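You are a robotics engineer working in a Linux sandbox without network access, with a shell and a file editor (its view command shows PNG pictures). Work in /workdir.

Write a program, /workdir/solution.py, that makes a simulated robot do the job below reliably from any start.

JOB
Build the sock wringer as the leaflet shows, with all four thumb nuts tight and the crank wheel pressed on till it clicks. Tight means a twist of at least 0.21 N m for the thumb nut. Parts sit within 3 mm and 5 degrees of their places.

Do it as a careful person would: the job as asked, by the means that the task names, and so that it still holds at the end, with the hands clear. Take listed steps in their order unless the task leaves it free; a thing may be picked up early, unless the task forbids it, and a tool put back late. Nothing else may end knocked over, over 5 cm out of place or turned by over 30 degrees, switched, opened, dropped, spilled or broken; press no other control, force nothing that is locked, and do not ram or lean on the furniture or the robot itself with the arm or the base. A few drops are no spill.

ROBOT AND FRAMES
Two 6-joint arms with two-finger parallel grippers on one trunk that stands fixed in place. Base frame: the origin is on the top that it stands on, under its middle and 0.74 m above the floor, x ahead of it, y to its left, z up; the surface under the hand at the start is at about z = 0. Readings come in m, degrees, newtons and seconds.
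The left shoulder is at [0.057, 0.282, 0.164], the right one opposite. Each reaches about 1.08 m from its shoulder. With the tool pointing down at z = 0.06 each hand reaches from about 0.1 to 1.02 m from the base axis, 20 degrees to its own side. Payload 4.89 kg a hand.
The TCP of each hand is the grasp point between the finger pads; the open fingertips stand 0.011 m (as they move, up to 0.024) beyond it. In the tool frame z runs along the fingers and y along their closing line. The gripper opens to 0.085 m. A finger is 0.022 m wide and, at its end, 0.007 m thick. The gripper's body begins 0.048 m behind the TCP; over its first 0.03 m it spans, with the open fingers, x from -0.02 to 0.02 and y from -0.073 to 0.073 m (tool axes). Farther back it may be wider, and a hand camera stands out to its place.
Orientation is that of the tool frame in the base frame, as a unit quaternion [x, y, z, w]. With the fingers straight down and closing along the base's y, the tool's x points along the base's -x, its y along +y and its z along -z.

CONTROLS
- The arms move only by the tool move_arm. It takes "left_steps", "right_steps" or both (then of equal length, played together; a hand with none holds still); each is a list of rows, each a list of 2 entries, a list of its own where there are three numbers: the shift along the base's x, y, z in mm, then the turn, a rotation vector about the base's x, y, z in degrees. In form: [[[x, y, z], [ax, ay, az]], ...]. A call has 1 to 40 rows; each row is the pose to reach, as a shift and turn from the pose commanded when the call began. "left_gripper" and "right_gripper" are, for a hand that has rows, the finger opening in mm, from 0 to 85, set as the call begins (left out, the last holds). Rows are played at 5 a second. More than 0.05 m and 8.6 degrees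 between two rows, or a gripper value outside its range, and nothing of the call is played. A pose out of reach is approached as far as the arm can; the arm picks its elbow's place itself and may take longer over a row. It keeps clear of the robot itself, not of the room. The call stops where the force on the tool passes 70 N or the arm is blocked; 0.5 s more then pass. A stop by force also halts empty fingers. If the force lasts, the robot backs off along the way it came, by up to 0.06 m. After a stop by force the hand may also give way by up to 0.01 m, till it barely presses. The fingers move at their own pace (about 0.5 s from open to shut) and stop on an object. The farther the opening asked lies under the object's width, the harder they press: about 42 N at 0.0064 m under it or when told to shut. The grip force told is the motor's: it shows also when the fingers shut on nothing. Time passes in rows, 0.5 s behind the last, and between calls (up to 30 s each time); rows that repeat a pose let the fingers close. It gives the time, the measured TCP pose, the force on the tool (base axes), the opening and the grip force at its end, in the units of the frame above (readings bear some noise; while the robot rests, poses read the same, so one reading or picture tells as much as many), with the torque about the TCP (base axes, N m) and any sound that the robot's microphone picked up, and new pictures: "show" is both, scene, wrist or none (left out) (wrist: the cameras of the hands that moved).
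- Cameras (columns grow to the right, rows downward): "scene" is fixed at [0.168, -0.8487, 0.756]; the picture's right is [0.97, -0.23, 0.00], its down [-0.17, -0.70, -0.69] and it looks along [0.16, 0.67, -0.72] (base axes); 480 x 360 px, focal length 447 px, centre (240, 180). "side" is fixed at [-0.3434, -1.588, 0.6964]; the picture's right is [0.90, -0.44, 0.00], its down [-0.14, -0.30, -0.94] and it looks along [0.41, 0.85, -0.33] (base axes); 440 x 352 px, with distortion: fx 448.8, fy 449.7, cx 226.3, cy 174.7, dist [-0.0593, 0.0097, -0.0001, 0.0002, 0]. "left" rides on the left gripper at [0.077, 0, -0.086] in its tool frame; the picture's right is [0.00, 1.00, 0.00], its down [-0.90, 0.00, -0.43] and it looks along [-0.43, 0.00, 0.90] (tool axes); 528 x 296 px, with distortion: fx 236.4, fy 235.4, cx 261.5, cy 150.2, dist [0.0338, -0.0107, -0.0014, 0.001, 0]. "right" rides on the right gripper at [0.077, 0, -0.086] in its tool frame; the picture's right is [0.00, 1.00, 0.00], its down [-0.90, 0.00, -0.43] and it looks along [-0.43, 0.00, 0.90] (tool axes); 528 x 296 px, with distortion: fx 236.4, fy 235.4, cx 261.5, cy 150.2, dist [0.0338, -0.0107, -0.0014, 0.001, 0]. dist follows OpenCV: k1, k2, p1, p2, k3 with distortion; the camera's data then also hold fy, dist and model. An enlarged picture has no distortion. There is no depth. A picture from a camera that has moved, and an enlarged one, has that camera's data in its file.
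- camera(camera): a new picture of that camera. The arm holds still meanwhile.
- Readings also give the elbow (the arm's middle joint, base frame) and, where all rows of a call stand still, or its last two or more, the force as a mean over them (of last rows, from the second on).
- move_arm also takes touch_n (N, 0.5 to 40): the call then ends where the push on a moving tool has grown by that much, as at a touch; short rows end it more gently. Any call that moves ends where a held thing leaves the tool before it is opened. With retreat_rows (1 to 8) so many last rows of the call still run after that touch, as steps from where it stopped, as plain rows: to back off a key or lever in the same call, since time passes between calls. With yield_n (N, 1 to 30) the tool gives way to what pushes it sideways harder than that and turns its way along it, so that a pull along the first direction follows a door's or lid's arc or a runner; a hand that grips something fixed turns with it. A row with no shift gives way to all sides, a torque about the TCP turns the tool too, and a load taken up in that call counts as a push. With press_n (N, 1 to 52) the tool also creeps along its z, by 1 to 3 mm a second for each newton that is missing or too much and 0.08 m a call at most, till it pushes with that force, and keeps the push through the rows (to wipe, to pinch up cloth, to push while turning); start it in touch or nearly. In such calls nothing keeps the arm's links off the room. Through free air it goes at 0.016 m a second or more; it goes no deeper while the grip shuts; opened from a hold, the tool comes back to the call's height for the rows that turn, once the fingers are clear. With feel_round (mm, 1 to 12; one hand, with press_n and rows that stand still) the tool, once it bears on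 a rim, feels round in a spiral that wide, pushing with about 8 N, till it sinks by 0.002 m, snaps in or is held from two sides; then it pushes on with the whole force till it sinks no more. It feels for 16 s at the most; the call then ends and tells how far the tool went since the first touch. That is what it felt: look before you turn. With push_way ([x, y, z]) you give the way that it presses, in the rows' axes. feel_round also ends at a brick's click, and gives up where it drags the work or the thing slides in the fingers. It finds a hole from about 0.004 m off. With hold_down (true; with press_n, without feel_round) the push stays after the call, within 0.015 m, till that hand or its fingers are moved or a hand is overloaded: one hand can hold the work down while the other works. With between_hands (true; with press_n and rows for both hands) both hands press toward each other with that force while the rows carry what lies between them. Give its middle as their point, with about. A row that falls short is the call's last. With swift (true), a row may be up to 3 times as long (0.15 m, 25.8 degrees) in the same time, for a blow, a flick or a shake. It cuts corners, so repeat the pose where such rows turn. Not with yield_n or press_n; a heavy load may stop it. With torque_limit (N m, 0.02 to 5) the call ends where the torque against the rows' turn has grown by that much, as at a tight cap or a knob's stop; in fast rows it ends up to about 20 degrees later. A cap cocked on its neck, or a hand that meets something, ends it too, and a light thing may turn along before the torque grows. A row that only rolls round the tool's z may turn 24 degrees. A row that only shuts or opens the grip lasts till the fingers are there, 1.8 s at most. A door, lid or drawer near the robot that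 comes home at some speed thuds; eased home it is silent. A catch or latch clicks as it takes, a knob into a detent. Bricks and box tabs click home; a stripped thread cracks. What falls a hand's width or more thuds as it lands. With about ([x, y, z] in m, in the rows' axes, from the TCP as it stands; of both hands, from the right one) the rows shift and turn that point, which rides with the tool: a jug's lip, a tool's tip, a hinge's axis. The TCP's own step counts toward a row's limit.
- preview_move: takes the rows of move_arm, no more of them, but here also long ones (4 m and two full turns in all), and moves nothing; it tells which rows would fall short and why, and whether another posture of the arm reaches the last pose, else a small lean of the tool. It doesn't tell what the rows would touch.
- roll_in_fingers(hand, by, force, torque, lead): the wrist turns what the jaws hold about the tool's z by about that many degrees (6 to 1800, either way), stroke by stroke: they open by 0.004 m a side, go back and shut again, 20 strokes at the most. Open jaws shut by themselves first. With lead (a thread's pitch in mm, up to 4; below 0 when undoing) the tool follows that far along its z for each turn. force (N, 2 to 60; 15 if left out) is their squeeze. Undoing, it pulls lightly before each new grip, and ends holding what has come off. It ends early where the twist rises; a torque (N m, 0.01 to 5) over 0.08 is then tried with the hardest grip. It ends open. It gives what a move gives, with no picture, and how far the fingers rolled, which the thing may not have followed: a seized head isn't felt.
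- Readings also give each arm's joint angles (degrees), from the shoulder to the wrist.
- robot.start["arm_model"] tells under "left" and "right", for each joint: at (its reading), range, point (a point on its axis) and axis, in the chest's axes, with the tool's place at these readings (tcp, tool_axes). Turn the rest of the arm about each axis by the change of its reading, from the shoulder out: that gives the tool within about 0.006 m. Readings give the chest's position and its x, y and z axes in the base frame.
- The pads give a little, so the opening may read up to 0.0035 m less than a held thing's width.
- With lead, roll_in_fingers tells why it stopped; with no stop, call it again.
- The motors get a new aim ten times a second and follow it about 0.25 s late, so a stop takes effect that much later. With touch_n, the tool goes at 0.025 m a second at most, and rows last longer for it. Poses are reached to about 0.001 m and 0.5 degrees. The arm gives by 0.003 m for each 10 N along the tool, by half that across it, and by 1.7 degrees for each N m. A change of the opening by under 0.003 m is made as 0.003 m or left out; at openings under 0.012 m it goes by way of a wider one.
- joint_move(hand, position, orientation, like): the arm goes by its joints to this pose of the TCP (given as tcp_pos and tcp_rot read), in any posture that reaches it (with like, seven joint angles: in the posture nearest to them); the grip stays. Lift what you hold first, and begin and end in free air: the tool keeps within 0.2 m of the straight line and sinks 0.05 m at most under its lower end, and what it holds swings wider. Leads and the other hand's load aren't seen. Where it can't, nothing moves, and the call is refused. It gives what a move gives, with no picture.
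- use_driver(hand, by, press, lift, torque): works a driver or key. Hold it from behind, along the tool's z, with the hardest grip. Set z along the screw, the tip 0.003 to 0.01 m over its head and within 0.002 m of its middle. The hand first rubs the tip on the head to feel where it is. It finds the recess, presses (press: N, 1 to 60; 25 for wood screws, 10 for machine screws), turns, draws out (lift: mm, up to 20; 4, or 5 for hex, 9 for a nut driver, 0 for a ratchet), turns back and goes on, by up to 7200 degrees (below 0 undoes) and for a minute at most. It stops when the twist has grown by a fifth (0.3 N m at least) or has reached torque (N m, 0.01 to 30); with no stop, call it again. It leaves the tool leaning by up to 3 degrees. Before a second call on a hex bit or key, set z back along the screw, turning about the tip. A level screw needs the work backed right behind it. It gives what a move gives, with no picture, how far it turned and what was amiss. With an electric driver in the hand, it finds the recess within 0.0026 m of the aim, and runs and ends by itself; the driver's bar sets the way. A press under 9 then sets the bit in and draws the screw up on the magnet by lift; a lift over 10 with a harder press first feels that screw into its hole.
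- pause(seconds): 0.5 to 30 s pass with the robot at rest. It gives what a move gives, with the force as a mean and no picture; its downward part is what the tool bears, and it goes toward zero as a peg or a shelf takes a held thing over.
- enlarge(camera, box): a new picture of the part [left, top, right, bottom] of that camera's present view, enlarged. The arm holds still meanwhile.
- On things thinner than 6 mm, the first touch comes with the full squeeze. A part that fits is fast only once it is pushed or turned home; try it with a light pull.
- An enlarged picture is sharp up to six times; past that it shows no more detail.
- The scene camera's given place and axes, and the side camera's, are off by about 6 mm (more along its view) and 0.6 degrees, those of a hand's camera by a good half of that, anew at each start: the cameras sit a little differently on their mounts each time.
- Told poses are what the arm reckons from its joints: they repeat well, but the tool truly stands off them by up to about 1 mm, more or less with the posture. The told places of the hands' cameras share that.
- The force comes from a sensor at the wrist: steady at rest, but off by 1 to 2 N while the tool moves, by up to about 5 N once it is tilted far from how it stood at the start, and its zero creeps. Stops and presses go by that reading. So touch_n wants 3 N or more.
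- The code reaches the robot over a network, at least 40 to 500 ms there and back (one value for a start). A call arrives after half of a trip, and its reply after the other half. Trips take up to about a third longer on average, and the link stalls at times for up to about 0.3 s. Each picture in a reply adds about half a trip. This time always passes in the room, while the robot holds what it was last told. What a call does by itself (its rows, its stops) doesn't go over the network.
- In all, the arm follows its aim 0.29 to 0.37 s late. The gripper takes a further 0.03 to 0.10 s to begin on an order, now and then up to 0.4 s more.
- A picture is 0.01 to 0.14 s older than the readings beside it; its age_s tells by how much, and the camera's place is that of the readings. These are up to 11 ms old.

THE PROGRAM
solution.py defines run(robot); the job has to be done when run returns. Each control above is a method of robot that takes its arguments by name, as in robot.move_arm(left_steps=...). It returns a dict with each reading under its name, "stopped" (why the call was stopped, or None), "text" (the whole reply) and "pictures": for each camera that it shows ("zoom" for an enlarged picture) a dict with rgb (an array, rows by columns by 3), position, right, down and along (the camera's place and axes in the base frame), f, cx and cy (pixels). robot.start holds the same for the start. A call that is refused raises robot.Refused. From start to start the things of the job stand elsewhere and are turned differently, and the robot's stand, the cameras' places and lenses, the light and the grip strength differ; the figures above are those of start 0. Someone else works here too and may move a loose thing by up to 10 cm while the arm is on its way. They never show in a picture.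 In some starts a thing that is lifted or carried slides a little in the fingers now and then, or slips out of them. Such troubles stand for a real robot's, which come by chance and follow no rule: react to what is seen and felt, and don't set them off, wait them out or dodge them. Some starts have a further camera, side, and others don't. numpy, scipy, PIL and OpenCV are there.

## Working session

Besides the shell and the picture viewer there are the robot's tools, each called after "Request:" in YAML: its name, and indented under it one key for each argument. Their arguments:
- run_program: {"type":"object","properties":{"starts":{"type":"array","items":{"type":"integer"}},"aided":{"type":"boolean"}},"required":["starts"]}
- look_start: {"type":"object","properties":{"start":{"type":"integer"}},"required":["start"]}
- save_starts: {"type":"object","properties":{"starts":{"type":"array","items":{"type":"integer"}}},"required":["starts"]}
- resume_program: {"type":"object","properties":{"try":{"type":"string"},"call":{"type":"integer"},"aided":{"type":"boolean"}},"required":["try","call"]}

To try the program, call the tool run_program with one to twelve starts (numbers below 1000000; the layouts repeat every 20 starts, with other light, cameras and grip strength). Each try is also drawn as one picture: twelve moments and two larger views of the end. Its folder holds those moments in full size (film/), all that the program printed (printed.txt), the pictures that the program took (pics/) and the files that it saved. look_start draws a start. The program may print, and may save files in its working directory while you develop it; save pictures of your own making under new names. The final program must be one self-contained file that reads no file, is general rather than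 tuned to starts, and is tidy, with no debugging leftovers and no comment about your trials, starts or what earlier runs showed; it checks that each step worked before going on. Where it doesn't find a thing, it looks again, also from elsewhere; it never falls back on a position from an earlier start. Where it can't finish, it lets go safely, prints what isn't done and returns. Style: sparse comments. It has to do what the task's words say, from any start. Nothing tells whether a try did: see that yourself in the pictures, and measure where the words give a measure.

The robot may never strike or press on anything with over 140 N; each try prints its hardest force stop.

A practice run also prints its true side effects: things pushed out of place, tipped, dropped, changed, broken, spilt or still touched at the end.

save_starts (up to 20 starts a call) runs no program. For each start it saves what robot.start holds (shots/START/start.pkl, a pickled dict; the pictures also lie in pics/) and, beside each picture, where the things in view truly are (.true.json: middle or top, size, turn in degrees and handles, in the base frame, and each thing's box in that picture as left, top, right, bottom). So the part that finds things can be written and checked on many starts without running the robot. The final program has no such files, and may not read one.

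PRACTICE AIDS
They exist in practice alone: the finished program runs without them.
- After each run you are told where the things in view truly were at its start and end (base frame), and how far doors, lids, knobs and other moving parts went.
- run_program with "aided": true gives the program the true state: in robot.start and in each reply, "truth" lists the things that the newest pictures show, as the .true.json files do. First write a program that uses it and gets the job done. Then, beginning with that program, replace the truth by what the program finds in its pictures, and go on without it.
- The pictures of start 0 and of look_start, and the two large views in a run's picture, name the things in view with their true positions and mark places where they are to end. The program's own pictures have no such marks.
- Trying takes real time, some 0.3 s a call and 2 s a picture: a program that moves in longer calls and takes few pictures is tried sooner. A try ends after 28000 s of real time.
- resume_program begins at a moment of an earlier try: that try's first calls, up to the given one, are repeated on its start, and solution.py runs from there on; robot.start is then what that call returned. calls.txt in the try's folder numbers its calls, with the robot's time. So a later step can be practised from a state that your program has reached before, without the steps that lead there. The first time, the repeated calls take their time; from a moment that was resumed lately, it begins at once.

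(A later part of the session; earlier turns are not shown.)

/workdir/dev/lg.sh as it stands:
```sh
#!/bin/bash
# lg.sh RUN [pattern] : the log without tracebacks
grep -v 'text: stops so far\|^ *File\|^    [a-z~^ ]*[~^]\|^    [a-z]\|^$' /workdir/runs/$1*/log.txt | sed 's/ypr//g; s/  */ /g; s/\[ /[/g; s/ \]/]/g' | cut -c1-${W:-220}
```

```bash
cd /workdir && cat src/a_geometry.py && sed -n 1,150p src/b_shapes.py
```

```text
"""Builds the sock wringer: finds each part by fitting its model to the hand cameras'
pictures, plans a clear grasp, sets the part in its place and checks that it sits."""
import collections
import functools
import itertools
from contextlib import suppress
from dataclasses import dataclass, field, replace

import cv2
import numpy as np
from scipy import ndimage
from scipy.spatial import cKDTree
from scipy.spatial.transform import Rotation

cv2.setNumThreads(1)

MM = 0.001
EX, EY, EZ = np.eye(3)


class Failure(Exception):
    """A step did not work."""


class Stop(Exception):
    """The job cannot be finished."""


# ---------------------------------------------------------------- poses

def unit(v):
    v = np.asarray(v, float)
    return v / np.maximum(np.linalg.norm(v, axis=-1, keepdims=True), 1e-12)


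def pose(rot=None, at=(0, 0, 0)):
    T = np.eye(4)
    if rot is not None:
        T[:3, :3] = rot
    T[:3, 3] = at
    return T


def rotation(vector):
    return cv2.Rodrigues(np.asarray(vector, float))[0]


def rotvec(R):
    return Rotation.from_matrix(R[:3, :3]).as_rotvec()


def turn(axis, degrees):
    return pose(rotation(unit(axis) * np.radians(degrees)))


def shift(x=0.0, y=0.0, z=0.0):
    return pose(at=(x, y, z))


def inv(T):
    return pose(T[:3, :3].T, -T[:3, :3].T @ T[:3, 3])


def apply(T, points):
    return np.asarray(points) @ T[:3, :3].T + T[:3, 3]


def moved(T, by):
    return pose(T[:3, :3], T[:3, 3] + by)


def placed(T, at):
    return pose(T[:3, :3], at)


def nudged(T, step):
    """T shifted by step[:3] and turned about its own origin by step[3:]."""
    return pose(rotation(step[3:]) @ T[:3, :3], T[:3, 3] + step[:3])


def blend(A, B, t):
    return nudged(A, t * np.r_[B[:3, 3] - A[:3, 3], rotvec(B @ inv(A))])


def distance(A, B):
    return float(np.linalg.norm(A[:3, 3] - B[:3, 3]))


def angle(a, b):
    return float(np.degrees(np.arccos(np.clip(unit(a) @ unit(b), -1, 1))))


def tilt(T):
    """How far a tool pose is from pointing straight down."""
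    return float(np.degrees(np.arccos(np.clip(-T[2, 2], -1, 1))))


def twist(A, B):
    trace = np.sum(A[:3, :3] * B[:3, :3])
    return float(np.degrees(np.arccos(np.clip((trace - 1) / 2, -1, 1))))


def heading(v):
    return float(np.degrees(np.arctan2(v[1], v[0])))


def aligning(a, b):
    """The least turn that takes direction a to direction b."""
    axis = np.cross(a, b)
    if np.linalg.norm(axis) < 1e-9:
        axis = np.cross(a, EX if abs(unit(a)[0]) < 0.9 else EY)
    return turn(axis, angle(a, b))


def frame(y, z, at=(0, 0, 0)):
    z = unit(z)
    y = unit(y - z * (z @ y))
    return pose(np.column_stack([np.cross(y, z), y, z]), at)


DOWN = frame(EY, -EZ)

# ---------------------------------------------------------------- models of the parts

class Shape:
    """Boxes and upright cylinders, with the edges that show in a picture. Built in mm."""

    def __init__(self, step):
        self.step = step
        self.boxes, self.drums, self.outlines = [], [], []
        self.rows, self.skin_rows = [], []

    def line(self, a, b, n1, n2=None, weight=1.0, fillet=0.0):
        a, b = np.array(a, float), np.array(b, float)
        count = max(2, round(np.linalg.norm(b - a) / self.step))
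        n2 = n1 if n2 is None else n2
        for t in (np.arange(count) + 0.5) / count:
            self.rows.append([*(a + t * (b - a)) * MM, *unit(b - a), *n1, *n2, weight, fillet * MM])

    def ring(self, centre, radius, face, wall=True, weight=1.0, fillet=0.0):
        count = max(14, round(2 * np.pi * radius / self.step))
        for a in np.arange(count) * 2 * np.pi / count:
            out = np.array([np.cos(a), np.sin(a), 0])
            self.rows.append([*(centre + radius * out) * MM, *np.cross(EZ, out), *face * EZ,
                              *(out if wall else face * EZ), weight, fillet * MM])

    def box(self, centre, size, edges=True, skin=True, fillet=0.0):
        centre, half = np.array(centre, float), np.array(size, float) / 2
        self.boxes.append((centre * MM, half * MM))
        axes = np.eye(3)
        for i, j, k in ((0, 1, 2), (1, 2, 0), (2, 0, 1)):
            for s, t in itertools.product((-1, 1), repeat=2):
                mid = centre + s * half * axes[j] + t * half * axes[k]
                if edges:
                    run = (half[i] - fillet) * axes[i]
                    self.line(mid - run, mid + run, s * axes[j], t * axes[k], fillet=fillet)
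            if skin:
                for s, u, v in itertools.product((-1, 1), self.spread(half[j]), self.spread(half[k])):
                    point = centre + s * half * axes[i] + u * axes[j] + v * axes[k]
                    self.skin_rows.append([*point * MM, *s * axes[i]])

    def drum(self, x, y, z0, z1, radius, rims=(True, True), skin=True, sides=True, fillet=0.0):
        self.drums.append((np.array([x, y, (z0 + z1) / 2]) * MM, radius * MM, (z1 - z0) / 2 * MM))
        for z, face, drawn in ((z0, -1, rims[0]), (z1, 1, rims[1])):
            if drawn:
                self.ring(np.array([x, y, z]), radius, face, fillet=fillet)
        if sides:
            self.outline(x, y, z0 + fillet, z1 - fillet, radius, radius)
        if skin:
            for a in np.radians(np.arange(0, 360, 30)):
                out = np.array([np.cos(a), np.sin(a), 0])
                for z in self.spread((z1 - z0) / 2):
                    self.skin_rows.append([*([x, y, (z0 + z1) / 2 + z] + radius * out) * MM, *out])
                for (z, face), r in itertools.product(((z0, -1), (z1, 1)), (0.6, 0.8)):
                    self.skin_rows.append([*([x, y, z] + r * radius * out) * MM, *face * EZ])

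    def outline(self, x, y, z0, z1, r0, r1, weight=1.0):
        count = max(2, round((z1 - z0) / self.step))
        for t in (np.arange(count) + 0.5) / count:
            self.outlines.append([x * MM, y * MM, (z0 + t * (z1 - z0)) * MM, (r0 + t * (r1 - r0)) * MM,
                                  (r1 - r0) / (z1 - z0), weight])

    def holes(self, places, heights, radius, weight=1.0):
        for (x, y), (z, face) in itertools.product(places, zip(heights, (-1, 1))):
            self.ring(np.array([x, y, z]), radius, face, wall=False, weight=weight)

    def spread(self, half):
        count = max(2, round(half / self.step))
        return ((np.arange(count) + 0.5) / count * 2 - 1) * half

    def done(self, spacing=3 * MM):
        self.rows = np.array(self.rows).reshape(-1, 14)
        self.outlines = np.array(self.outlines).reshape(-1, 6)
        skin = np.array(self.skin_rows).reshape(-1, 6)
        self.skin, self.skin_normals = skin[:, :3], skin[:, 3:]
        cloud = []
        for centre, half in self.boxes:
            grid = np.stack(np.meshgrid(*[np.linspace(-h, h, int(2 * h / spacing) + 2) for h in half]), -1)
            grid = grid.reshape(-1, 3)
            cloud.append(centre + grid[(np.abs(grid) > half - 1e-6).any(1)])
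        for centre, radius, half in self.drums:
            heights = np.linspace(-half, half, int(2 * half / spacing) + 2)
            radii = np.linspace(0, radius, int(radius / spacing) + 2)[:-1]
            for r, z in [(radius, z) for z in heights] + list(itertools.product(radii, (-half, half))):
                a = np.linspace(0, 2 * np.pi, int(2 * np.pi * r / spacing) + 2, endpoint=False)
                cloud.append(centre + np.column_stack([r * np.cos(a), r * np.sin(a), np.full(len(a), z)]))
        self.cloud = np.vstack(cloud)
        self.reach = np.linalg.norm(self.cloud, axis=1).max()
        self.low, self.high = self.cloud.min(0), self.cloud.max(0)
        return self

    def depth(self, points):
        """Signed distance of points (own frame) from the surface."""
        best = np.full(points.shape[:-1], np.inf)
        x, y, z = np.moveaxis(points, -1, 0)
        for centre, half in self.boxes:
            a, b, c = np.abs(x - centre[0]) - half[0], np.abs(y - centre[1]) - half[1], np.abs(z - centre[2]) - half[2]
            outside = np.sqrt(np.maximum(a, 0) ** 2 + np.maximum(b, 0) ** 2 + np.maximum(c, 0) ** 2)
            best = np.minimum(best, outside + np.minimum(np.maximum(np.maximum(a, b), c), 0))
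        for centre, radius, half in self.drums:
            a, b = np.hypot(x - centre[0], y - centre[1]) - radius, np.abs(z - centre[2]) - half
            best = np.minimum(best, np.hypot(np.maximum(a, 0), np.maximum(b, 0)) + np.minimum(np.maximum(a, b), 0))
        return best

    def hides(self, points, eye, grow):
        """Which points (own frame) are hidden from the eye by this shape, grown by a margin."""
        ray = eye - points
        ray = np.where(np.abs(ray) < 1e-9, 1e-9, ray)
        hidden = np.zeros(len(points), bool)
        for centre, half in self.boxes:
            a, b = (centre - half - grow - points) / ray, (centre + half + grow - points) / ray
            hidden |= np.maximum(np.minimum(a, b).max(1), 0) < np.minimum(np.maximum(a, b).min(1), 1)
        for centre, radius, half in self.drums:
            p = points - centre
            qa = ray[:, 0] ** 2 + ray[:, 1] ** 2
            mid = -(p[:, 0] * ray[:, 0] + p[:, 1] * ray[:, 1]) / qa
            square = mid ** 2 - (p[:, 0] ** 2 + p[:, 1] ** 2 - (radius + grow) ** 2) / qa
            root = np.sqrt(np.maximum(square, 0))
            a, b = (-half - grow - p[:, 2]) / ray[:, 2], (half + grow - p[:, 2]) / ray[:, 2]
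            near = np.maximum(np.maximum(np.minimum(a, b), mid - root), 0)
            hidden |= near < np.minimum(np.minimum(np.maximum(a, b), mid + root), 1)
        return hidden

    def edges(self, eye):
        """Points, tangents and weights of the edges seen from the eye."""
        rows = self.rows
        sight = unit(eye - rows[:, :3])
        f1, f2 = np.sum(sight * rows[:, 6:9], 1), np.sum(sight * rows[:, 9:12], 1)
        outer = np.minimum(f1, f2) < 0.06
        # An inner edge right beside the outline can't be told from it.
        seen = (np.maximum(f1, f2) > 0.06) & (outer | (np.minimum(f1, f2) > 0.1))
        points, weights = rows[:, :3], rows[:, 12]
        if rows[:, 13].any():
            both = rows[:, 6:9] + rows[:, 9:12]
            out = unit(np.cross(rows[:, 3:6], sight))
            out *= np.sign(np.sum(out * both, 1))[:, None]
            points = points + rows[:, 13:] * (np.where(outer[:, None], out, unit(both)) - both)
            weights = weights * np.where(outer | (rows[:, 13] < 0.6 * MM), 1, 0.15)
        found = [np.column_stack([points, rows[:, 3:6], weights, rows[:, :3]])[seen]]
        lines = self.outlines
        if len(lines):
            away = eye - lines[:, :3]
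            span = np.hypot(away[:, 0], away[:, 1])
            ratio = (lines[:, 3] + lines[:, 4] * away[:, 2]) / np.maximum(span, 1e-9)
            seen = (np.abs(ratio) < 0.9) & (span > 0.2 * np.abs(away[:, 2]))
            for side in (-1, 1):
                a = np.arctan2(away[:, 1], away[:, 0]) + side * np.arccos(np.clip(ratio, -1, 1))
                out = np.column_stack([np.cos(a), np.sin(a), 0 * a])
                points = lines[:, :3] + lines[:, 3:4] * out
                found.append(np.column_stack([points, unit(EZ + lines[:, 4:5] * out), lines[:, 5], points])[seen])
        found = np.vstack(found)
        if len(self.boxes) + len(self.drums) > 1:
```

```bash
cd /workdir && cat src/c_fit.py src/d_find.py
```

```text
# ---------------------------------------------------------------- pictures and model fitting

FINE = np.float32(256)  # blurred pictures are kept in this many steps to a grey level


def stitch(tiles):
    """One picture, with its focal length and centre, from enlargements taken from the same place."""
    f = min(tile["f"] for tile in tiles)
    maps = [np.array([[1, 0, 0.5 - t["cx"]], [0, 1, 0.5 - t["cy"]]]) * f / t["f"] for t in tiles]
    if len(tiles) == 1:
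        return np.asarray(tiles[0]["rgb"]), f, -maps[0][:, 2]
    height, width = tiles[0]["rgb"].shape[:2]
    low = np.ceil(np.min([m[:, 2] for m in maps], 0))
    size = tuple(int(n) for n in np.max([m @ (width, height, 1) for m in maps], 0) - low)
    ramps = [np.minimum(np.arange(n), np.arange(n)[::-1]) + 0.01 for n in (height, width)]
    feather = np.minimum(np.minimum.outer(*ramps), 30).astype(np.float32)
    total, weight = 0, 0
    for tile, m in zip(tiles, maps):
        m[:, 2] -= low
        share = cv2.warpAffine(feather, m, size)[..., None] + 1e-6
        total = total + share * cv2.warpAffine(tile["rgb"], m, size, borderMode=cv2.BORDER_REPLICATE)
        weight = weight + share
    return np.uint8(total / weight + 0.5), f, -low


def camera_pose(picture):
    return frame(np.array(picture["down"], float), picture["along"], picture["position"])


class View:
    """An undistorted picture with its camera; `covers` lists the (shape, pose) of the hand in it."""

    def __init__(self, tiles, mount, covers=()):
        self.rgb, self.f, self.centre = stitch(tiles)
        self.pose, self.mount = camera_pose(tiles[0]) @ mount, mount
        self.covers = list(covers)
        self.blurs = {}

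    def tints(self):
        """Log red/green, log blue/green and log brightness against the picture's grey, and how far glare may pale them."""
        image = self.blurred(1) / FINE
        logs = np.log(image + 6)
        tints = np.dstack([logs[..., 0] - logs[..., 1], logs[..., 2] - logs[..., 1], logs[..., 1]])
        some = tints[::5, ::5].reshape(-1, 3)
        grey = some[(np.abs(some[:, :2]) < 0.2).all(1)]
        glare = np.clip((image.max(-1) - 212) / 55, 0, 0.55)
        return np.dstack([tints - np.median(grey if len(grey) > 50 else some, axis=0), glare])

    @property
    def eye(self):
        return self.pose[:3, 3]

    def local(self, points):
        return (points - self.eye) @ self.pose[:3, :3]

    def pixels(self, local):
        return self.centre + self.f * local[..., :2] / np.maximum(local[..., 2:], 1e-3)

    def project(self, points):
        return self.pixels(self.local(points))

    def ground(self, pixels, height):
        rays = np.column_stack([(pixels - self.centre) / self.f, np.ones(len(pixels))]) @ self.pose[:3, :3].T
        return self.eye + rays * ((height - self.eye[2]) / np.minimum(rays[:, 2], -1e-3))[:, None]

    def inside(self, pixels, margin=2):
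        size = np.array(self.rgb.shape[1::-1])
        return ((pixels > margin) & (pixels < size - 1 - margin)).all(-1)

    def blurred(self, sigma):
        level = max(0, round(2 * np.log2(max(sigma, 0.7) / 0.7)))
        if level not in self.blurs:
            self.blurs[level] = cv2.GaussianBlur(np.uint16(self.rgb * FINE), (0, 0), 0.7 * 2 ** (level / 2))
        return self.blurs[level]

    def unhidden(self, points, others):
        keep = np.ones(len(points), bool)
        if not len(points):
            return keep
        middle = points.mean(0)
        size = np.linalg.norm(points - middle, axis=1).max()
        sight = self.eye - middle
        for shape, T in [*others, *self.covers]:
            along = np.clip((T[:3, 3] - middle) @ sight / (sight @ sight), 0, 1)
            if np.linalg.norm(middle + along * sight - T[:3, 3]) < size + shape.reach:
                back = inv(T)
                keep &= ~shape.hides(apply(back, points), apply(back, self.eye), 0.4 * MM)
        return keep

    def edges(self, shape, T):
        """The edge points of a shape that face the camera: own frame, pixel, normal in the picture, weight."""
        own, tangents, weights = shape.edges(apply(inv(T), self.eye))
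        points = apply(T, own)
        local = self.local(points)
        pixels = self.pixels(local)
        along = self.project(points + tangents @ T[:3, :3].T * MM) - pixels
        keep = (local[:, 2] > 0.02) & (np.linalg.norm(along, axis=1) > 0.15 * self.f * MM / np.abs(local[:, 2]))
        return own[keep], pixels[keep], unit(along[keep, ::-1] * (1, -1)), weights[keep]

    def outline(self, shape, T, others=()):
        """Those edge points that lie in the picture and behind nothing."""
        found = self.edges(shape, T)
        keep = self.inside(found[1])
        keep[keep] = self.unhidden(apply(T, found[0][keep]), others)
        return [part[keep] for part in found]

    def faces(self, shape, T):
        """Points on the faces of a shape that look towards the camera."""
        sight = unit(apply(inv(T), self.eye) - shape.skin)
        return apply(T, shape.skin[np.sum(sight * shape.skin_normals, 1) > 0.35])


def sample(image, pixels):
    flat = pixels.reshape(len(pixels), -1, 2).astype(np.float32)
    values = cv2.remap(image, flat[..., 0], flat[..., 1], cv2.INTER_LINEAR, borderMode=cv2.BORDER_REPLICATE)
    return values.reshape(pixels.shape[:-1] + image.shape[2:])


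def find_edges(view, pixels, normals, reach):
    """For each point the offset along its normal to the likeliest edge, and that edge's strength (0..1)."""
    step = max(0.6, reach / 7)
    count = max(3, int(np.ceil(reach / step))) + 2
    offsets = np.arange(-count, count + 1) * step
    tangents = normals[:, ::-1] * (1, -1)
    grid = (pixels[:, None, None] + offsets[None, :, None, None] * normals[:, None, None]
            + np.array([-1, 0, 1])[None, None, :, None] * max(1.5, step) * tangents[:, None, None])
    values = sample(view.blurred(0.8 * step), grid) / FINE
    profile = values.mean(2)
    slope = np.linalg.norm(profile[:, 2:] - profile[:, :-2], axis=-1) / max(1.0, 1.6 * min(step, 1.0))
    across = np.linalg.norm(values[:, 1:-1, 2] - values[:, 1:-1, 0], axis=-1) * step / max(1.5, step)
    floor = 2.0 + 0.035 * profile[:, 1:-1].mean(-1)
    strength = slope ** 2 / (slope ** 2 + floor ** 2 + 2 * across ** 2)
    before, here, after = slope[:, :-2], slope[:, 1:-1], slope[:, 2:]
    peaks = (here >= before) & (here > after)
    nearness = np.exp(-0.5 * (offsets[2:-2] / max(0.8 * reach, 1.5)) ** 2)
    merit = peaks * strength[:, 1:-1] * (here + 1) ** 0.3 * nearness
    rows, best = np.arange(len(pixels)), merit.argmax(1)
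    a, b, c = before[rows, best], here[rows, best], after[rows, best]
    fine = np.clip(0.5 * (a - c) / np.minimum(a - 2 * b + c, -1e-6), -0.5, 0.5)
    return offsets[2:-2][best] + fine * step, strength[:, 1:-1][rows, best] * peaks[rows, best]


def match(view, shape, T, others, reach):
    """Pairs the shape's edge points with edges of the picture, at most `reach` metres off."""
    own, pixels, normals, weights = view.outline(shape, T, others)
    if len(own) < 4:
        return None
    scale = view.f / np.median(view.local(apply(T, own))[:, 2])
    offsets, strength = find_edges(view, pixels, normals, reach * scale)
    return dict(view=view, own=own, normals=normals, goal=np.sum(pixels * normals, 1) + offsets,
                strength=strength, weights=weights, scale=scale)


def misfit(m, T):
    """Residuals (m) of a match, with their slopes for a nudge of the shape."""
    view = m["view"]
    points = apply(T, m["own"])
    local = view.local(points)
    residuals = (np.sum(view.pixels(local) * m["normals"], 1) - m["goal"]) / m["scale"]
    g = np.column_stack([m["normals"], -np.sum(m["normals"] * local[:, :2], 1) / local[:, 2]])
    g = g * view.f / local[:, 2:] / m["scale"] @ view.pose[:3, :3].T
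    return residuals, np.hstack([g, np.cross(points - T[:3, 3], g)])


def trust(m, residuals, reach):
    spread = max(0.35 * reach, 0.7 / m["scale"])
    noise = 0.1 * MM + 0.6 / m["scale"]
    shared = min(1.0, 30 / len(residuals))
    return shared * m["weights"] * m["strength"] / (1 + (residuals / spread) ** 2) ** 2 / noise ** 2


@dataclass
class Fit:
    pose: np.ndarray
    support: float = 0.0
    count: int = 0
    colour: float = 0.0

    @property
    def score(self):
        return self.support + 0.6 * self.colour


def stiffness(shifts, turns, axes=None):
    """A prior's weights from its spreads (mm, degrees) along the given axes."""
    spread = np.r_[np.broadcast_to(shifts, 3) * MM, np.radians(np.broadcast_to(turns, 3))]
    basis = np.kron(np.eye(2), np.eye(3) if axes is None else axes[:3, :3])
    return basis @ np.diag(spread ** -2.0) @ basis.T


LOOSE = stiffness(3, 8)
FLAT = stiffness((5, 5, 0.03), (0.01, 0.01, 5))


def fit(shape, start, views, others=(), reaches=(3, 2, 1.2, 0.7, 0.5), prior=LOOSE):
    """Draws the shape's pose to the edges in the views, from coarse to fine."""
    T = start
    for reach in np.array(reaches) * MM:
        matches = [m for m in (match(v, shape, T, others, reach) for v in views) if m]
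        for _ in range(3):
            H, b = prior.copy(), prior @ np.r_[T[:3, 3] - start[:3, 3], rotvec(T @ inv(start))]
            for m in matches:
                residuals, J = misfit(m, T)
                weighted = J.T * trust(m, residuals, reach)
                H += weighted @ J
                b += weighted @ residuals
            T = nudged(T, -np.linalg.solve(H, b))
    return judge(shape, T, views, others)


def judge(shape, T, views, others=()):
    """The share of the shape's visible edges that the pictures bear out."""
    good = total = count = 0
    for view in views:
        m = match(view, shape, T, others, 0.8 * MM)
        if m:
            residuals = misfit(m, T)[0]
            slack = 0.25 * MM + 0.5 / m["scale"]
            good += np.sum(m["weights"] * m["strength"] * np.exp(-0.5 * (residuals / slack) ** 2))
            total += m["weights"].sum()
            count += len(residuals)
    return Fit(T, good / max(total, 8.0), count)
# ---------------------------------------------------------------- finding things

def likeness(kind, tints):
    middle, spread = np.float32(kind.tint)
    hue, off = middle * np.float32((1, 1, 0)), tints[..., :3] - middle
    pale = np.clip(-(off @ hue) / (hue @ hue + 0.01), 0, tints[..., 3])[..., None] * hue
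    return np.exp(-0.7 * np.sum(((off + pale) / (spread - np.abs(pale) / 3)) ** 2, -1) ** 2)


def resting(shape, R, x, y, ground):
    return placed(R, (x, y, ground - (shape.cloud @ R[2, :3]).min()))


def edge_field(view, shrink):
    """Each pixel's edge strength, as a complex number that points at twice the edge's angle."""
    image = cv2.resize(view.rgb, None, fx=shrink, fy=shrink, interpolation=cv2.INTER_AREA)
    image = cv2.GaussianBlur(image.astype(np.float32), (0, 0), 0.8)
    slopes = cv2.Sobel(image, -1, 1, 0) / 4 + 1j * cv2.Sobel(image, -1, 0, 1) / 4
    edges = np.sum(slopes ** 2, -1)
    return (edges / (np.abs(edges) + (4 + 0.09 * image.mean(-1)) ** 2)).astype(np.complex64)


def search(kind, view, region, ground, others):
    """Slides the kind's outline over a region (low and high corner); gives (score, pose) of the peaks."""
    shape, pad = kind.shape, 250
    grain = max(1.4 * MM, shape.reach / 35)
    middle = np.r_[np.mean(region, 0), 0]
    shrink = min(1.0, max(view.eye[2], view.local(middle)[2] * (np.ptp(region, axis=0).max() < 0.3)) / view.f / grain)
    edges = edge_field(view, shrink)
    tints = cv2.resize(view.tints, edges.shape[::-1], interpolation=cv2.INTER_AREA)
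    colours = np.pad(likeness(kind, tints), pad)
    edges = np.pad(edges, pad)
    height, width = edges.shape
    step = 15 if shape.reach < 0.04 else 5
    rests = [[resting(shape, turn(EZ, yaw) @ turn(axis, tilt), 0, 0, 0) for yaw in np.arange(0, span, step) - span // 2]
             for axis, tilt, span in kind.rests]
    cell = min(44 * grain, 0.15)
    cells = [np.linspace(a, b, int(np.ceil((b - a) / cell)) * 2 + 1)[1::2] for a, b in zip(*region)]
    found = []
    for x, y in itertools.product(*cells):
        spot = np.array([x, y, ground(x, y)])
        top = spot + rests[0][0][:3, 3]
        corners = view.project(top + np.array([(1, 1, 0), (1, -1, 0), (-1, 1, 0), (-1, -1, 0)]) * cell / 2)
        if view.local(top)[2] < 0.05 or angle(view.eye - top, EZ) > 58 or not view.inside(corners, -20).any():
            continue
        low, high = (np.clip(f(corners, 0) * shrink, -30, (width - 2 * pad + 30, height - 2 * pad + 30)).astype(int) + pad
                     for f in (np.min, np.max))
        if ndimage.uniform_filter(colours[low[1]:high[1] + 1, low[0]:high[0] + 1], 5).max() < 0.3:
            continue
        u, v = np.meshgrid(np.arange(low[0], high[0] + 1), np.arange(low[1], high[1] + 1))
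        places = (v * width + u).ravel()[:, None]
        for turns in rests:
            scores = []
            for rest in turns:
                T = moved(rest, spot)
                centre = view.project(T[:3, 3])
                _, pixels, normals, weights = view.edges(shape, T)
                skip = len(pixels) // 70 + 1
                offsets = np.rint((pixels[::skip] - centre) * shrink).astype(int) @ (1, width)
                pattern = weights[::skip] * (normals[::skip] @ (1, -1j)) ** 2 / max(weights[::skip].sum(), 1)
                score = (edges.take(places + offsets, mode="clip") @ pattern.astype(np.complex64)).real
                faces = view.faces(shape, T)
                offsets = np.rint((view.project(faces[::len(faces) // 25 + 1]) - centre) * shrink).astype(int) @ (1, width)
                scores.append(score + 0.6 * colours.take(places + offsets, mode="clip").sum(1) / max(len(offsets), 1))
            best = np.max(scores, 0).reshape(u.shape)
            for i in np.flatnonzero((best == ndimage.maximum_filter(best, 7)) & (best > 0.45)):
                rest = turns[np.argmax(np.array(scores)[:, i])]
                pixel = (np.array([[u.flat[i], v.flat[i]]]) - pad + 0.5) / shrink - 0.5
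                at = view.ground(pixel, spot[2] + rest[2, 3])[0]
                at = view.ground(pixel, ground(*at[:2]) + rest[2, 3])[0]
                if view.unhidden(at[None] + (0, 0, 0.01), others)[0]:
                    found.append((best.flat[i], placed(rest, at)))
    return found


def rate(kind, fitted, views, others):
    """Adds to a fit how much of the thing's faces has the kind's colour."""
    shares = []
    for view in views:
        faces = view.faces(kind.shape, fitted.pose)
        faces = faces[view.inside(view.project(faces))]
        faces = faces[view.unhidden(faces, others)]
        if len(faces):
            shares.append(likeness(kind, sample(view.tints, view.project(faces)[None])[0]))
    fitted.colour = float(np.concatenate(shares).mean()) if shares else 0.0
    return fitted


def showing(views, T, shape):
    """The views that show a thing. Two cameras never quite agree, so only the better placed one counts."""
    at = T[:3, 3]
    views = [v for v in views if v.local(at)[2] > 0.03 and v.inside(v.project(at), -0.5 * v.f * shape.reach / v.local(at)[2])]
    best = min(views, key=lambda v: angle(v.eye - at, EZ) + 60 * (not v.inside(v.project(at), 10)), default=None)
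    return [v for v in views if v.mount is best.mount]


def spun(T, views):
    """The crank's pose, turned about its axis till its handle lies where the views show wood."""
    turns = [T @ turn(EZ, a) for a in range(0, 360, 6)]
    handles = np.array([apply(U, [(0.018, 0, z) for z in (0.01, 0.015, 0.02, 0.025)]) for U in turns])
    wood = sum(likeness(KINDS["block"], sample(v.tints, v.project(handles))).sum(1) for v in views)
    return turns[np.argmax(ndimage.gaussian_filter1d(wood, 1.5, mode="wrap"))] if views else T


def refine(kind, T, views, others, thorough=False):
    """The best fit near a rough pose; a thorough one also starts from tilted and turned poses."""
    shape, views = kind.shape, showing(views, T, kind.shape)
    coarse = max(1.0, shape.reach / 0.06)
    reaches = (4 * coarse, 2.5 * coarse, 1.5, 1, 0.6)
    if any(kind is KINDS[name] for name in FIXTURES):
        return rate(kind, fit(shape, T, views, others, (7 * coarse, *reaches), FLAT), views, others)
    if kind is KINDS["crank"]:
        T = spun(fit(shape, spun(T, views), views, others, reaches).pose, views)
    best = rate(kind, fit(shape, T, views, others, reaches), views, others)
    if thorough:
        lean = 10 if shape.reach > 0.04 else 20
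        starts = [moved(T, z * EZ) for z in (-0.004, 0.004)] + [T @ turn(axis, s * lean) for s in (-1, 1) for axis in np.eye(3)]
        for start in starts + [None] * (kind.flip is not None):
            start = best.pose @ kind.flip if start is None else start
            other = rate(kind, fit(shape, start, views, others, reaches), views, others)
            best = other if other.score > best.score + 0.01 else best
    return best


def overlap(shape, T, other, U):
    """Whether two things would share their room."""
    if distance(T, U) > shape.reach + other.reach:
        return False
    if shape.reach > other.reach:
        shape, T, other, U = other, U, shape, T
    return other.depth(apply(inv(U) @ T, 0.65 * shape.cloud[::2])).min() < 0


def detect(name, views, region, ground, others, count):
    """Up to `count` things of a kind in a region, the surest first."""
    kind = KINDS[name]
    hints = sorted((hint for v in views for hint in search(kind, v, region, ground, others)), key=lambda h: -h[0])
    solid = [o for o in others if name in BOARDS or all(o[0] is not SHAPES[b] for b in BOARDS)]
    tried, fits = [], []
    for _, T in hints:
        if len(tried) >= 5 * count + (15 if name in BOARDS else 5):
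            break
        near = [U for U in tried if distance(T, U) < 0.5 * kind.shape.reach]
        if len(near) >= 4 or any(angle(T[:3, 2], U[:3, 2]) < 20 and (kind.round or abs(T[:3, 0] @ U[:3, 0]) > 0.95)
                                 and distance(T, U) < 0.006 for U in near):
            continue
        if not any(overlap(kind.shape, T, *other) for other in solid):
            tried.append(T)
            fits.append(refine(kind, T, views, others))
    chosen = []
    for f in sorted(fits, key=lambda f: -f.support * f.count ** 0.5 if name in FIXTURES else -f.score):
        known = solid + [(kind.shape, g.pose) for g in chosen]
        if len(chosen) < count and not any(overlap(kind.shape, f.pose, *other) for other in known):
            chosen.append(f if f.support > 0.5 else refine(kind, f.pose, views, others, thorough=True))
    return chosen


class Evidence:
    """What a view shows of a kind of thing at one grain, for rating many poses at once."""

    def __init__(self, kind, view, middle, grain, others):
        self.view, self.shrink = view, min(1.0, np.linalg.norm(view.eye - middle) / view.f / grain)
        edges = edge_field(view, self.shrink)
        colours = likeness(kind, cv2.resize(view.tints, edges.shape[::-1], interpolation=cv2.INTER_AREA))
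        self.edges, self.colours = np.pad(edges, 1), np.pad(colours, 1)
        depths = np.full(self.colours.shape, np.inf)
        for shape, T in others:
            local = view.local(apply(T, shape.cloud))
            np.minimum.at(depths.ravel(), self.index(local), local[:, 2] * (shape is not kind.shape))
        self.depths = ndimage.minimum_filter(depths, 2 + (grain < 3 * MM))
        self.depths[[0, -1]] = self.depths[:, [0, -1]] = 0

    def index(self, local):
        height, width = self.colours.shape
        pixels = ((self.view.pixels(local) + 0.5) * self.shrink + 1).astype(int)
        return np.clip(pixels[..., 1], 0, height - 1) * width + np.clip(pixels[..., 0], 0, width - 1)

    def read(self, image, local, unseen):
        """The image at points of the camera's frame; `unseen` where a known thing is in front."""
        index = self.index(local)
        return np.where(local[..., 2] < self.depths.take(index), image.take(index), unseen)

    def rate(self, shape, R, at):
        rows, lines, skin = (np.arange(len(a))[::len(a) // n + 1] for a, n in ((shape.rows, 50), (shape.outlines, 12), (shape.skin, 24)))
        density = len(shape.outlines) / max(len(lines), 1) * len(rows) / len(shape.rows)
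        rows, lines, skin = shape.rows[rows], shape.outlines[lines], shape.skin[skin]
        sight = unit(np.einsum("nji,nj->ni", R, self.view.eye - at))
        aside = lines[:, 3:4] * unit(np.cross(EZ, sight))[:, None]
        own = np.concatenate([np.broadcast_to(rows[:, :3], (len(R), len(rows), 3)), lines[:, :3] + aside, lines[:, :3] - aside], 1)
        seen = np.maximum(sight @ rows[:, 6:9].T, sight @ rows[:, 9:12].T) > 0.06
        weights = np.hstack([seen * rows[:, 12], density * np.linalg.norm(sight[:, :2], axis=1)[:, None] * np.tile(lines[:, 5], 2)])
        to_camera, origin = R.swapaxes(1, 2) @ self.view.pose[:3, :3], self.view.local(at)[:, None]
        local = own @ to_camera + origin
        run = np.vstack([rows[:, 3:6], np.tile(EZ, (2 * len(lines), 1))]) @ to_camera
        run = (run[..., :2] - local[..., :2] * run[..., 2:] / local[..., 2:]) @ (1, 1j)
        agreement = -(self.read(self.edges, local, 0) * run.conj() ** 2).real / np.maximum(np.abs(run), 0.3) ** 2
        return (weights * agreement).sum(1) / weights.sum(1) + 0.6 * self.read(self.colours, 0.8 * skin @ to_camera + origin, 0.2).mean(1)


def buried(shape, R, at, others):
    """For many poses, the share of a thing that would lie inside the table or other things."""
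    core = 0.75 * shape.cloud[::len(shape.cloud) // 14] @ R.swapaxes(1, 2) + at[:, None]
    inside = core[..., 2] < 0
    for other, U in others:
        near = other.depth(apply(inv(U), at)) < shape.reach
        inside[near] |= other.depth(apply(inv(U), core[near])) < -2 * MM
    return inside.mean(1)


def sunk(shape, T, others):
    """How deep a thing would reach into the table or other things."""
    cloud = apply(T, shape.cloud[::3])
    near = [other.depth(apply(inv(U), cloud)).min() for other, U in others if distance(T, U) < shape.reach + other.reach]
    return -min([cloud[:, 2].min(), *near])


def locate(kind, views, box, others):
    """The best fit of a thing that may lie anyhow within a box: many random poses, each bettered by small trials."""
    shape, random = kind.shape, np.random.default_rng(0)
    coarse, middle = np.clip(shape.reach / 10, 2.5 * MM, 6 * MM), np.mean(box, 0)
    levels = [[Evidence(kind, view, middle, grain, others) for view in views] for grain in (coarse, coarse / 2)]

    def rating(level, R, at):
        return np.mean([evidence.rate(shape, R, at) for evidence in level], 0) - buried(shape, R, at, others)

    at = random.uniform(*box, (400000, 3))
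    colours = np.array([e.read(e.colours, e.view.local(at), np.nan) for e in levels[0]])
    odds = (np.nansum(colours, 0) / (np.isfinite(colours).sum(0) + 0.3)) ** 4 + 1e-9
    at = at[random.choice(len(at), 40000, p=odds / odds.sum())]
    turns = Rotation.from_rotvec(np.outer(random.uniform(0, 2 * np.pi, len(at)), EZ))
    rests = np.array([turn(axis, degrees)[:3, :3] for axis, degrees, _ in kind.rests])
    R = turns.as_matrix() @ rests[random.integers(len(rests), size=len(at))]
    R[::2] = Rotation.from_quat(random.normal(size=(len(at) // 2, 4))).as_matrix()
    scores = np.concatenate([rating(levels[0], *part) for part in zip(np.split(R, 20), np.split(at, 20))])
    radii = np.array([np.linalg.norm(np.delete(shape.cloud, k, 1), axis=1).max() for k in range(3)])
    for level, count, step in ((levels[0], 500, coarse), (levels[1], 80, coarse / 2)):
        order = np.argsort(-scores)
        cells = np.column_stack([at[order] // (3 * step), np.rint(1.4 * R[order, :, 2] * np.sign(R[order, 2, 2:]))])
        keep = order[np.sort(np.unique(cells, axis=0, return_index=True)[1])[:count]]
        R, at, each = R[keep], at[keep], np.arange(len(keep))
        for spread in step * np.geomspace(1.2, 0.3, 12):
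            trials = random.normal(size=(len(keep), 12, 6)) * spread * (np.arange(12) > 0)[:, None]
            trials[:, 10:, 5] *= radii[2] / spread
            turns = Rotation.from_rotvec(trials[..., 3:].reshape(-1, 3) / radii).as_matrix()
            R, at = np.repeat(R, 12, 0) @ turns, np.repeat(at, 12, 0) + trials[..., :3].reshape(-1, 3)
            scores = rating(level, R, at)
            best = 12 * each + scores.reshape(-1, 12).argmax(1)
            R, at, scores = R[best], at[best], scores[best]
    starts = [T for T in (pose(R[i], at[i]) for i in np.argsort(-scores)) if sunk(shape, T, others) < 10 * MM]
    fits = sorted((refine(kind, T, views, others) for T in starts[:10]), key=lambda f: -f.score)
    fits = [refine(kind, f.pose, views, others, thorough=True) for f in fits[:3]]
    clear = [f for f in fits if sunk(shape, f.pose, others) < min(8 * MM, 0.5 * shape.reach)]
    return max(clear, key=lambda f: f.score, default=Fit(np.eye(4)))
```

```bash
cd /workdir && for d in runs/037_start*; do echo "$(basename $d): $(tr '\n' ';' < $d/printed.txt | cut -c1-420)"; done
```

```text
037_start116: 131 s: the part slipped out of the fingers;231 s: the part slipped out of the fingers;423 s: the part slipped out of the fingers;791 s: the part slipped out of the fingers;873 s: a pose was out of reach;calls 1184 sim 2697 real 5808 cpu 268;
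037_start120: 468 s: the plate was not gripped;calls 810 sim 1875 real 4559 cpu 210;
037_start123: 773 s: the spring was not gripped;calls 912 sim 1960 real 4687 cpu 219;
037_start124: calls 805 sim 1991 real 5044 cpu 200;
037_start126: 174 s: the part slipped out of the fingers;200 s: no way to take the tray was found;563 s: the block was not gripped;calls 1128 sim 2271 real 5223 cpu 221;
037_start129: 1447 s: the nut was not gripped;calls 962 sim 2166 real 5545 cpu 260;
037_start131: 361 s: a pose was out of reach;467 s: the part slipped out of the fingers;871 s: the part slipped out of the fingers;calls 1116 sim 2251 real 5367 cpu 217;
037_start133: calls 791 sim 1944 real 4883 cpu 199;
037_start135: 297 s: the part slipped out of the fingers;577 s: the part slipped out of the fingers;888 s: the part slipped out of the fingers;calls 1080 sim 2527 real 5555 cpu 241;
037_start137: 127 s: the part slipped out of the fingers;453 s: the part slipped out of the fingers;778 s: the plate was not gripped;calls 938 sim 2288 real 5249 cpu 209;
037_start138: 1555 s: the part slipped out of the fingers;calls 1002 sim 2339 real 5266 cpu 378;
037_start49: 705 s: the part slipped out of the fingers;797 s: the spring was not gripped;894 s: the spring was not gripped;calls 1101 sim 2396 real 5494 cpu 357;
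```

```bash
cd /workdir && W=190 dev/lg.sh 037_start49 | awk '$2>=760 && $2<=935' | grep -v "detect\|refine update\|checkpoint\|locate" | head -60
```

```text
 512 764.5 > move_arm left 19 {'touch_n': 5} p [373.2 -109.6 151.7] F [1.5, -0.9, 0.4] M [-0.21, -0.04, -0.01] o 0.0163 15.8 | row 13 (left): TOUCH
 513 769.1 > move_arm left 3 {'press_n': 7, 'push_way': [-0.0, -0.0, -1.0], 'feel_round': 2} p [374.2 -110.3 127.7] F [0.1, 1.0, 1.8] M [-0.19, 0.0, 0.01] o 0.0163 16.2 | row 3 (left): it sa
 513 769.1 text: the left tool went since the first touch: [0.0009, -0.0006, -0.0211]
 522 774.3 verify spring[374.3 -109.5 107.9] [0. 0. 0.] ..
 522 774.3 refine verify spring [82] Fit(0.92/1.00 n36 [375.4 -110.8 105.3] [-0. 0.3 0.4]) d[1.14 -1.33 -2.63] r[0.38 0.34 -0.01]
 522 774.3 advance spring ..
 522 774.3 choose -> [spring[295.8 259.1 16.] [0. 0. -0.], Move(left w18 o30 rel30 drop0 cost0.33 final lean0 at [374.4 50.5 107.9] [-15. 0. 0.])] 0.6s
 522 774.3 approach spring[295.8 259.1 16.] [0. 0. -0.] Move(left w18 o30 rel30 drop0 cost0.33 final lean0 at [374.4 50.5 107.9] [-15. 0. 0.]) ..
 530 783.8 refine inspect spring [83, 84] Fit(0.92/0.98 n111 [296.3 259.3 15.3] [-4.1 -0.3 0.1]) d[0.52 0.17 -0.7] r[0.08 -0.35 -4.14]
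 530 783.8 inspect -> True 0.3s
 530 783.8 choose -> [spring[296. 259.4 16.] [0. 0. 0.], Move(left w18 o30 rel30 drop0 cost0.33 final lean0 at [374.4 50.5 107.9] [-15. 0. 0.])] 0.5s
 531 783.8 approach -> Move(left w18 o30 rel30 drop0 cost0.33 final lean0 at [374.4 50.5 107.9] [-15. 0. 0.]) 0.9s
 531 783.8 take spring[296. 259.4 16.] [0. 0. 0.] Move(left w18 o30 rel30 drop0 cost0.33 final lean0 at [374.4 50.5 107.9] [-15. 0. 0.])
 534 791.7 > move_arm left 12 {'touch_n': 7} p [296.1 259.3 35.7] F [-0.3, 0.9, 1.0] M [-0.14, -0.03, 0.01] o 0.0296 0.1 | 
 537 797.3 !! take Failure the spring was not gripped
 537 797.3 !! advance Failure the spring was not gripped
 537 797.3 recover
 545 801.7 fit find_base stack [85] sup 0.53 n516 d[-0.65 -0.79 0.] r[-0. 0. 0.03]
 545 801.7 fit find_base stack [85] sup 0.28 n517 d[-3.81 0.46 0.] r[-0. -0. -0.37]
 545 801.7 fit find_base stack [85] sup 0.20 n516 d[0.83 -4.62 -0.] r[0. -0. -1.76]
 545 801.7 fit find_base stack [85] sup 0.28 n517 d[-3.81 0.46 0.] r[-0. -0. -0.37]
 545 801.7 fit find_base stack [85] sup 0.20 n516 d[2.36 3.74 -0.] r[-0. 0. -0.33]
 545 801.7 examine .
 569 820.3 advance spring ..
 569 820.3 choose -> [spring[351.8 222.9 16.] [0. 0. 0.], Move(left w18 o30 rel30 drop0 cost0.23 final lean0 at [315.7 49.8 108.] [-60. 0. -0.])] 0.5s
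 569 820.3 approach spring[351.8 222.9 16.] [0. 0. 0.] Move(left w18 o30 rel30 drop0 cost0.23 final lean0 at [315.7 49.8 108.] [-60. 0. -0.]) ..
 575 829.4 refine inspect spring [90, 91] Fit(0.92/0.98 n113 [351.9 222.7 15.7] [-5.9 0.2 0.]) d[0.06 -0.27 -0.29] r[0.02 0.19 -5.9]
 575 829.4 inspect -> True 0.2s
 575 829.4 choose -> [spring[351.8 222.7 16.] [-0. 0. 0.], Move(left w18 o30 rel30 drop0 cost0.23 final lean0 at [315.7 49.8 108.] [-60. 0. -0.])] 0.4s
 576 829.4 approach -> Move(left w18 o30 rel30 drop0 cost0.23 final lean0 at [315.7 49.8 108.] [-60. 0. -0.]) 0.7s
 576 829.4 take spring[351.8 222.7 16.] [-0. 0. 0.] Move(left w18 o30 rel30 drop0 cost0.23 final lean0 at [315.7 49.8 108.] [-60. 0. -0.])
 579 837.1 > move_arm left 12 {'touch_n': 7} p [351.9 222.7 35.6] F [-0.1, 0.6, 0.4] M [-0.09, 0.0, 0.02] o 0.0299 0.1 | 
 580 838.7 > move_arm left 3 {'left_gripper': 12.5} p [351.9 222.7 35.5] F [0.0, 0.8, 0.8] M [-0.13, 0.03, 0.01] o 0.0153 12.0 | 
 581 840.9 put Move(left w18 o30 rel30 drop0 cost0.23 final lean0 at [315.7 49.8 108.] [-60. 0. -0.])
 585 846.5 fit check_hold spring [92] sup 0.56 n39 d[-0.14 0.32 0.01] r[0.03 0.13 0.]
 585 846.5 hold d[-0.1 0.46 -0.09] r[0.03 0.13 0.]
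 590 848.2 fit sight_base stack [93] sup 0.77 n334 d[0.82 0.34 -0.04] r[-0. -0. -0.07]
 592 852.9 > move_arm left 19 {'touch_n': 5} p [316.6 50.2 162.1] F [-0.3, 0.3, 0.6] M [-0.05, -0.03, -0.01] o 0.016 15.2 | row 8 (left): TOUCH
 593 860.5 > move_arm left 3 {'press_n': 7, 'push_way': [-0.0, -0.0, -1.0], 'feel_round': 4} p [315.3 50.3 127.1] F [0.6, 0.2, 2.2] M [-0.08, -0.05, -0.01] o 0.0163 16.5 | row 3 (left): it s
 593 860.5 text: the left tool went since the first touch: [-0.0014, 0.0004, 0.0]
 599 865.7 verify spring[316.6 50.1 108.] [0. 0. 0.] ..
 599 865.7 refine verify spring [94] Fit(0.92/0.99 n37 [316.6 49.6 105.1] [0. -0.1 0.2]) d[0.01 -0.51 -2.85] r[0.21 -0.09 0.01]
 599 865.7 advance spring ..
 599 865.7 choose -> [spring[490. 106.7 8.9] [-158. 90. 180.], Move(left w18 o30 rel30 drop0 cost3.78 stage lean0 at [160. 60. 8.9] [180. 90. 0.])] 4.0s
 599 865.7 approach spring[490. 106.7 8.9] [-158. 90. 180.] Move(left w18 o30 rel30 drop0 cost3.78 stage lean0 at [160. 60. 8.9] [180. 90. 0.]) ..
 605 878.4 refine inspect spring [95, 96] Fit(0.85/1.00 n141 [490.3 106.3 7.6] [-67. 83.1 -88.2]) d[0.27 -0.33 -1.27] r[-6.29 -2.73 -0.84]
 605 878.4 inspect -> True 0.2s
 605 878.4 choose -> [spring[489.9 106.1 8.8] [21. 90. -0.], Move(left w18 o30 rel30 drop0 cost3.78 stage lean0 at [160. 60. 8.9] [180. 90. 0.])] 1.0s
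 606 878.4 approach -> Move(left w18 o30 rel30 drop0 cost3.78 stage lean0 at [160. 60. 8.9] [180. 90. 0.]) 1.3s
 606 878.4 take spring[489.9 106.1 8.8] [21. 90. -0.] Move(left w18 o30 rel30 drop0 cost3.78 stage lean0 at [160. 60. 8.9] [180. 90. 0.])
 609 886.6 > move_arm left 12 {'touch_n': 7} p [490. 106.4 34.4] F [-0.3, 0.6, 1.0] M [-0.08, -0.03, 0.02] o 0.0296 0.1 | 
 610 888.4 > move_arm left 3 {'left_gripper': 12.5} p [490.2 106.3 36.6] F [-0.3, 0.0, 1.0] M [-0.04, -0.07, -0.01] o 0.0122 13.3 | row 3 (left): the held thing left the tool (M)
 613 894.1 !! take Failure the spring was not gripped
 613 894.1 !! advance Failure the spring was not gripped
 613 894.1 recover
 621 898.0 fit find_base stack [97] sup 0.52 n514 d[-0.98 -0.48 -0.] r[-0. 0. 0.14]
 621 898.0 fit find_base stack [97] sup 0.20 n517 d[0.78 -4.14 -0.] r[0. -0. -1.7]
 621 898.0 fit find_base stack [97] sup 0.28 n516 d[-3.05 1.79 -0.] r[-0. -0. -0.09]
 621 898.0 fit find_base stack [97] sup 0.28 n516 d[-3.05 1.79 -0.] r[-0. -0. -0.09]
 621 898.0 fit find_base stack [97] sup 0.20 n517 d[2.09 3.96 0.] r[-0. -0. -0.37]
```

```bash
cd /workdir && W=210 dev/lg.sh 037_start116 | awk '$2>=850 && $2<=874' | head -20; echo; W=210 dev/lg.sh 037_start131 | awk '$2>=335 && $2<=362' | head -20; echo; W=210 dev/lg.sh 037_start126 | awk '$2>=174 && $2<=235' | grep -v checkpoint | head -30
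```

```text
 528 853.5 > move_arm right 12 {'touch_n': 7} p [159.2 -76.3 31.] F [-0.4, 0.4, -0.2] M [-0.04, -0.06, 0.01] o 0.0492 0.0 | 
 529 855.3 > move_arm right 3 {'right_gripper': 29.0} p [159.2 -76.4 31.2] F [-0.8, 0.2, -0.4] M [-0.02, -0.1, 0.0] o 0.0368 39.7 | 
 530 857.7 put Move(right w37 o49 rel49 drop0 cost4.54 stage lean0 at [160. -200. 9.] [-120. 0. 90.])
 534 865.0 fit check_hold block [79] sup 0.92 n96 d[0.16 0.32 -0.03] r[0.02 0.06 0.]
 534 865.0 hold d[0.14 0.36 -0.03] r[-0.08 0. 0.]
 536 871.0 > move_arm right 11 {'touch_n': 10} p [160.3 -199.4 39.2] F [-0.9, 0.7, 0.4] M [-0.09, -0.13, 0.01] o 0.0368 40.4 | 
 537 872.7 > move_arm right 6 {'touch_n': 4} p [160.3 -199.3 36.4] F [-0.6, 0.8, -0.1] M [-0.11, -0.07, 0.01] o 0.0368 40.0 | 
 537 872.7 text: right hand out of reach, approached as far as the arm can: row 4 (row 4: the arm would meet the robot's body; short by 0.004 m and 0.0 degrees)
 537 872.7 !! put Blocked a pose was out of reach
 537 872.7 !! advance Blocked a pose was out of reach
 537 872.7 recover
 537 872.7 put_back right

 235 336.9 put Move(left w80 o85 rel85 drop0 cost8.27 stage lean45 at [220. -40. 18.5] [0. 0. 0.])
 242 348.6 fit check_hold block [37] sup 0.83 n76 d[-0.22 0.45 -0.01] r[-0.16 -0.07 0.19]
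 242 348.6 hold d[-0.29 0.45 -0.08] r[-0.16 -0.07 0.19]
 245 355.1 > move_arm left 11 {'touch_n': 10} p [219.6 -29.9 37.] F [-2.1, -1.0, 0.2] M [0.15, -0.25, 0.24] o 0.0801 33.6 | 
 246 357.1 > move_arm left 6 {'touch_n': 4} p [219.7 -29.8 29.] F [-1.9, -0.6, -0.2] M [0.05, -0.22, 0.2] o 0.0801 33.7 | row 6 (left): TOUCH
 248 360.8 > move_arm left 8 {} p [219.7 38.5 96.2] F [-2.1, -1.4, -0.8] M [0.05, -0.25, 0.21] o 0.0851 0.1 | 
 248 360.8 text: left hand out of reach, approached as far as the arm can: row 7 (row 7: the arm would meet the robot's body; short by 0.004 m and 0.0 degrees)
 248 360.8 !! put Blocked a pose was out of reach
 248 360.8 !! advance Blocked a pose was out of reach
 248 360.8 recover

 135 182.8 fit find_base stack [22] sup 0.65 n344 d[0.62 0.45 -0.] r[0. -0. 0.02]
 135 182.8 fit find_base stack [22] sup 0.19 n302 d[-1.82 1.14 0.] r[-0. 0. 0.31]
 135 182.8 fit find_base stack [22] sup 0.58 n344 d[0.57 3.54 -0.] r[-0. 0. 1.46]
 135 182.8 fit find_base stack [22] sup 0.23 n338 d[0.32 1.16 0.] r[-0. 0. -1.42]
 135 182.8 fit find_base stack [22] sup 0.34 n329 d[-4.63 -5.58 0.] r[0. 0. 0.89]
 135 182.8 fit find_base stack [22] sup 0.11 n259 d[0.96 -0.07 -0.] r[0. -0. -1.33]
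 135 182.8 fit find_base stack [22] sup 0.09 n259 d[1.19 -0.78 0.] r[-0. -0. -0.85]
 135 182.8 examine .
 159 200.5 fit sight_base stack [23, 24, 25, 26] sup 0.65 n1356 d[-0.18 -0.11 0.04] r[0.01 -0.03 0.14]
 159 200.5 detect tray [23, 24, 25, 26] 3.1s [Fit(0.55/0.89 n59 [207.1 -590.5 2.9] [-20.2 -0.7 -12.4])]
 159 200.5 advance tray ..
 159 200.5 choose -> .. 0.2s
 159 200.5 !! advance Failure no way to take the tray was found
 159 200.5 recover
 167 208.5 fit find_base stack [27] sup 0.66 n344 d[0.24 -0.01 0.] r[0. -0. -0.12]
 167 208.5 fit find_base stack [27] sup 0.23 n334 d[-0.86 -3.27 -0.] r[-0. 0. 1.26]
 167 208.5 fit find_base stack [27] sup 0.20 n278 d[-3.66 4.47 0.] r[0. 0. -0.69]
 167 208.5 fit find_base stack [27] sup 0.66 n342 d[4.13 -6.27 -0.] r[0. -0. 1.43]
 167 208.5 fit find_base stack [27] sup 0.29 n334 d[2.98 2.74 -0.] r[-0. 0. 0.28]
 167 208.5 fit find_base stack [27] sup 0.12 n362 d[-0.85 -1.56 -0.] r[-0. 0. 0.42]
 167 208.5 examine .
 191 229.4 refine update drive roller [28, 29, 30, 31] Fit(0.56/0.70 n661 [290.7 -424.9 26.1] [-179.8 88.2 -89.8]) d[0.11 0.42 0.16] r[-0.01 1.85 0.08]
 191 229.4 refine update drive roller [28, 29, 30, 31] Fit(0.57/0.72 n656 [290.7 -424.9 26.1] [179.9 82.3 -90.2]) d[0.12 0.41 0.15] r[0.02 7.74 0.08]
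 191 229.4 refine update bridge [28, 31] Fit(0.50/0.47 n547 [377.9 -425. 13.1] [-90. -0.1 0.3]) d[-0.51 -0.29 0.08] r[-0.06 -0.34 0.]
 191 229.4 refine update bridge [28, 31] Fit(0.50/0.47 n547 [377.9 -425. 13.1] [-90. -0.1 0.3]) d[-0.51 -0.29 0.08] r[-0.06 -0.34 0.]
 191 229.4 refine update tray [28, 29, 30, 31] Fit(0.04/0.45 n369 [209.2 -578. 11.5] [-19.2 -2. -11.9]) d[-0.35 -0.75 -0.12] r[0.04 -1.35 1.02]
 191 229.4 refine update tray [28, 29, 30, 31] Fit(0.05/0.46 n365 [209.8 -578.3 11.3] [-16.5 -9.6 -14.3]) d[0.2 -1.04 -0.34] r[-4.62 -7.81 3.56]
 191 229.4 detect bridge [28, 29, 30, 31] 1.1s [Fit(0.60/0.57 n780 [378.1 -424.8 12.7] [-90. 0.1 0.3])]
 191 229.4 detect tray [28, 29, 30, 31] 2.1s [Fit(0.28/0.49 n174 [377.1 -245.9 2.3] [-21. 5.7 -10.7])]
 191 229.4 locate tray [28, 29, 30, 31] 3.1s Fit(0.32/0.51 n328 [155.6 -732.6 28.4] [179.8 -0.4 -65.1])
```

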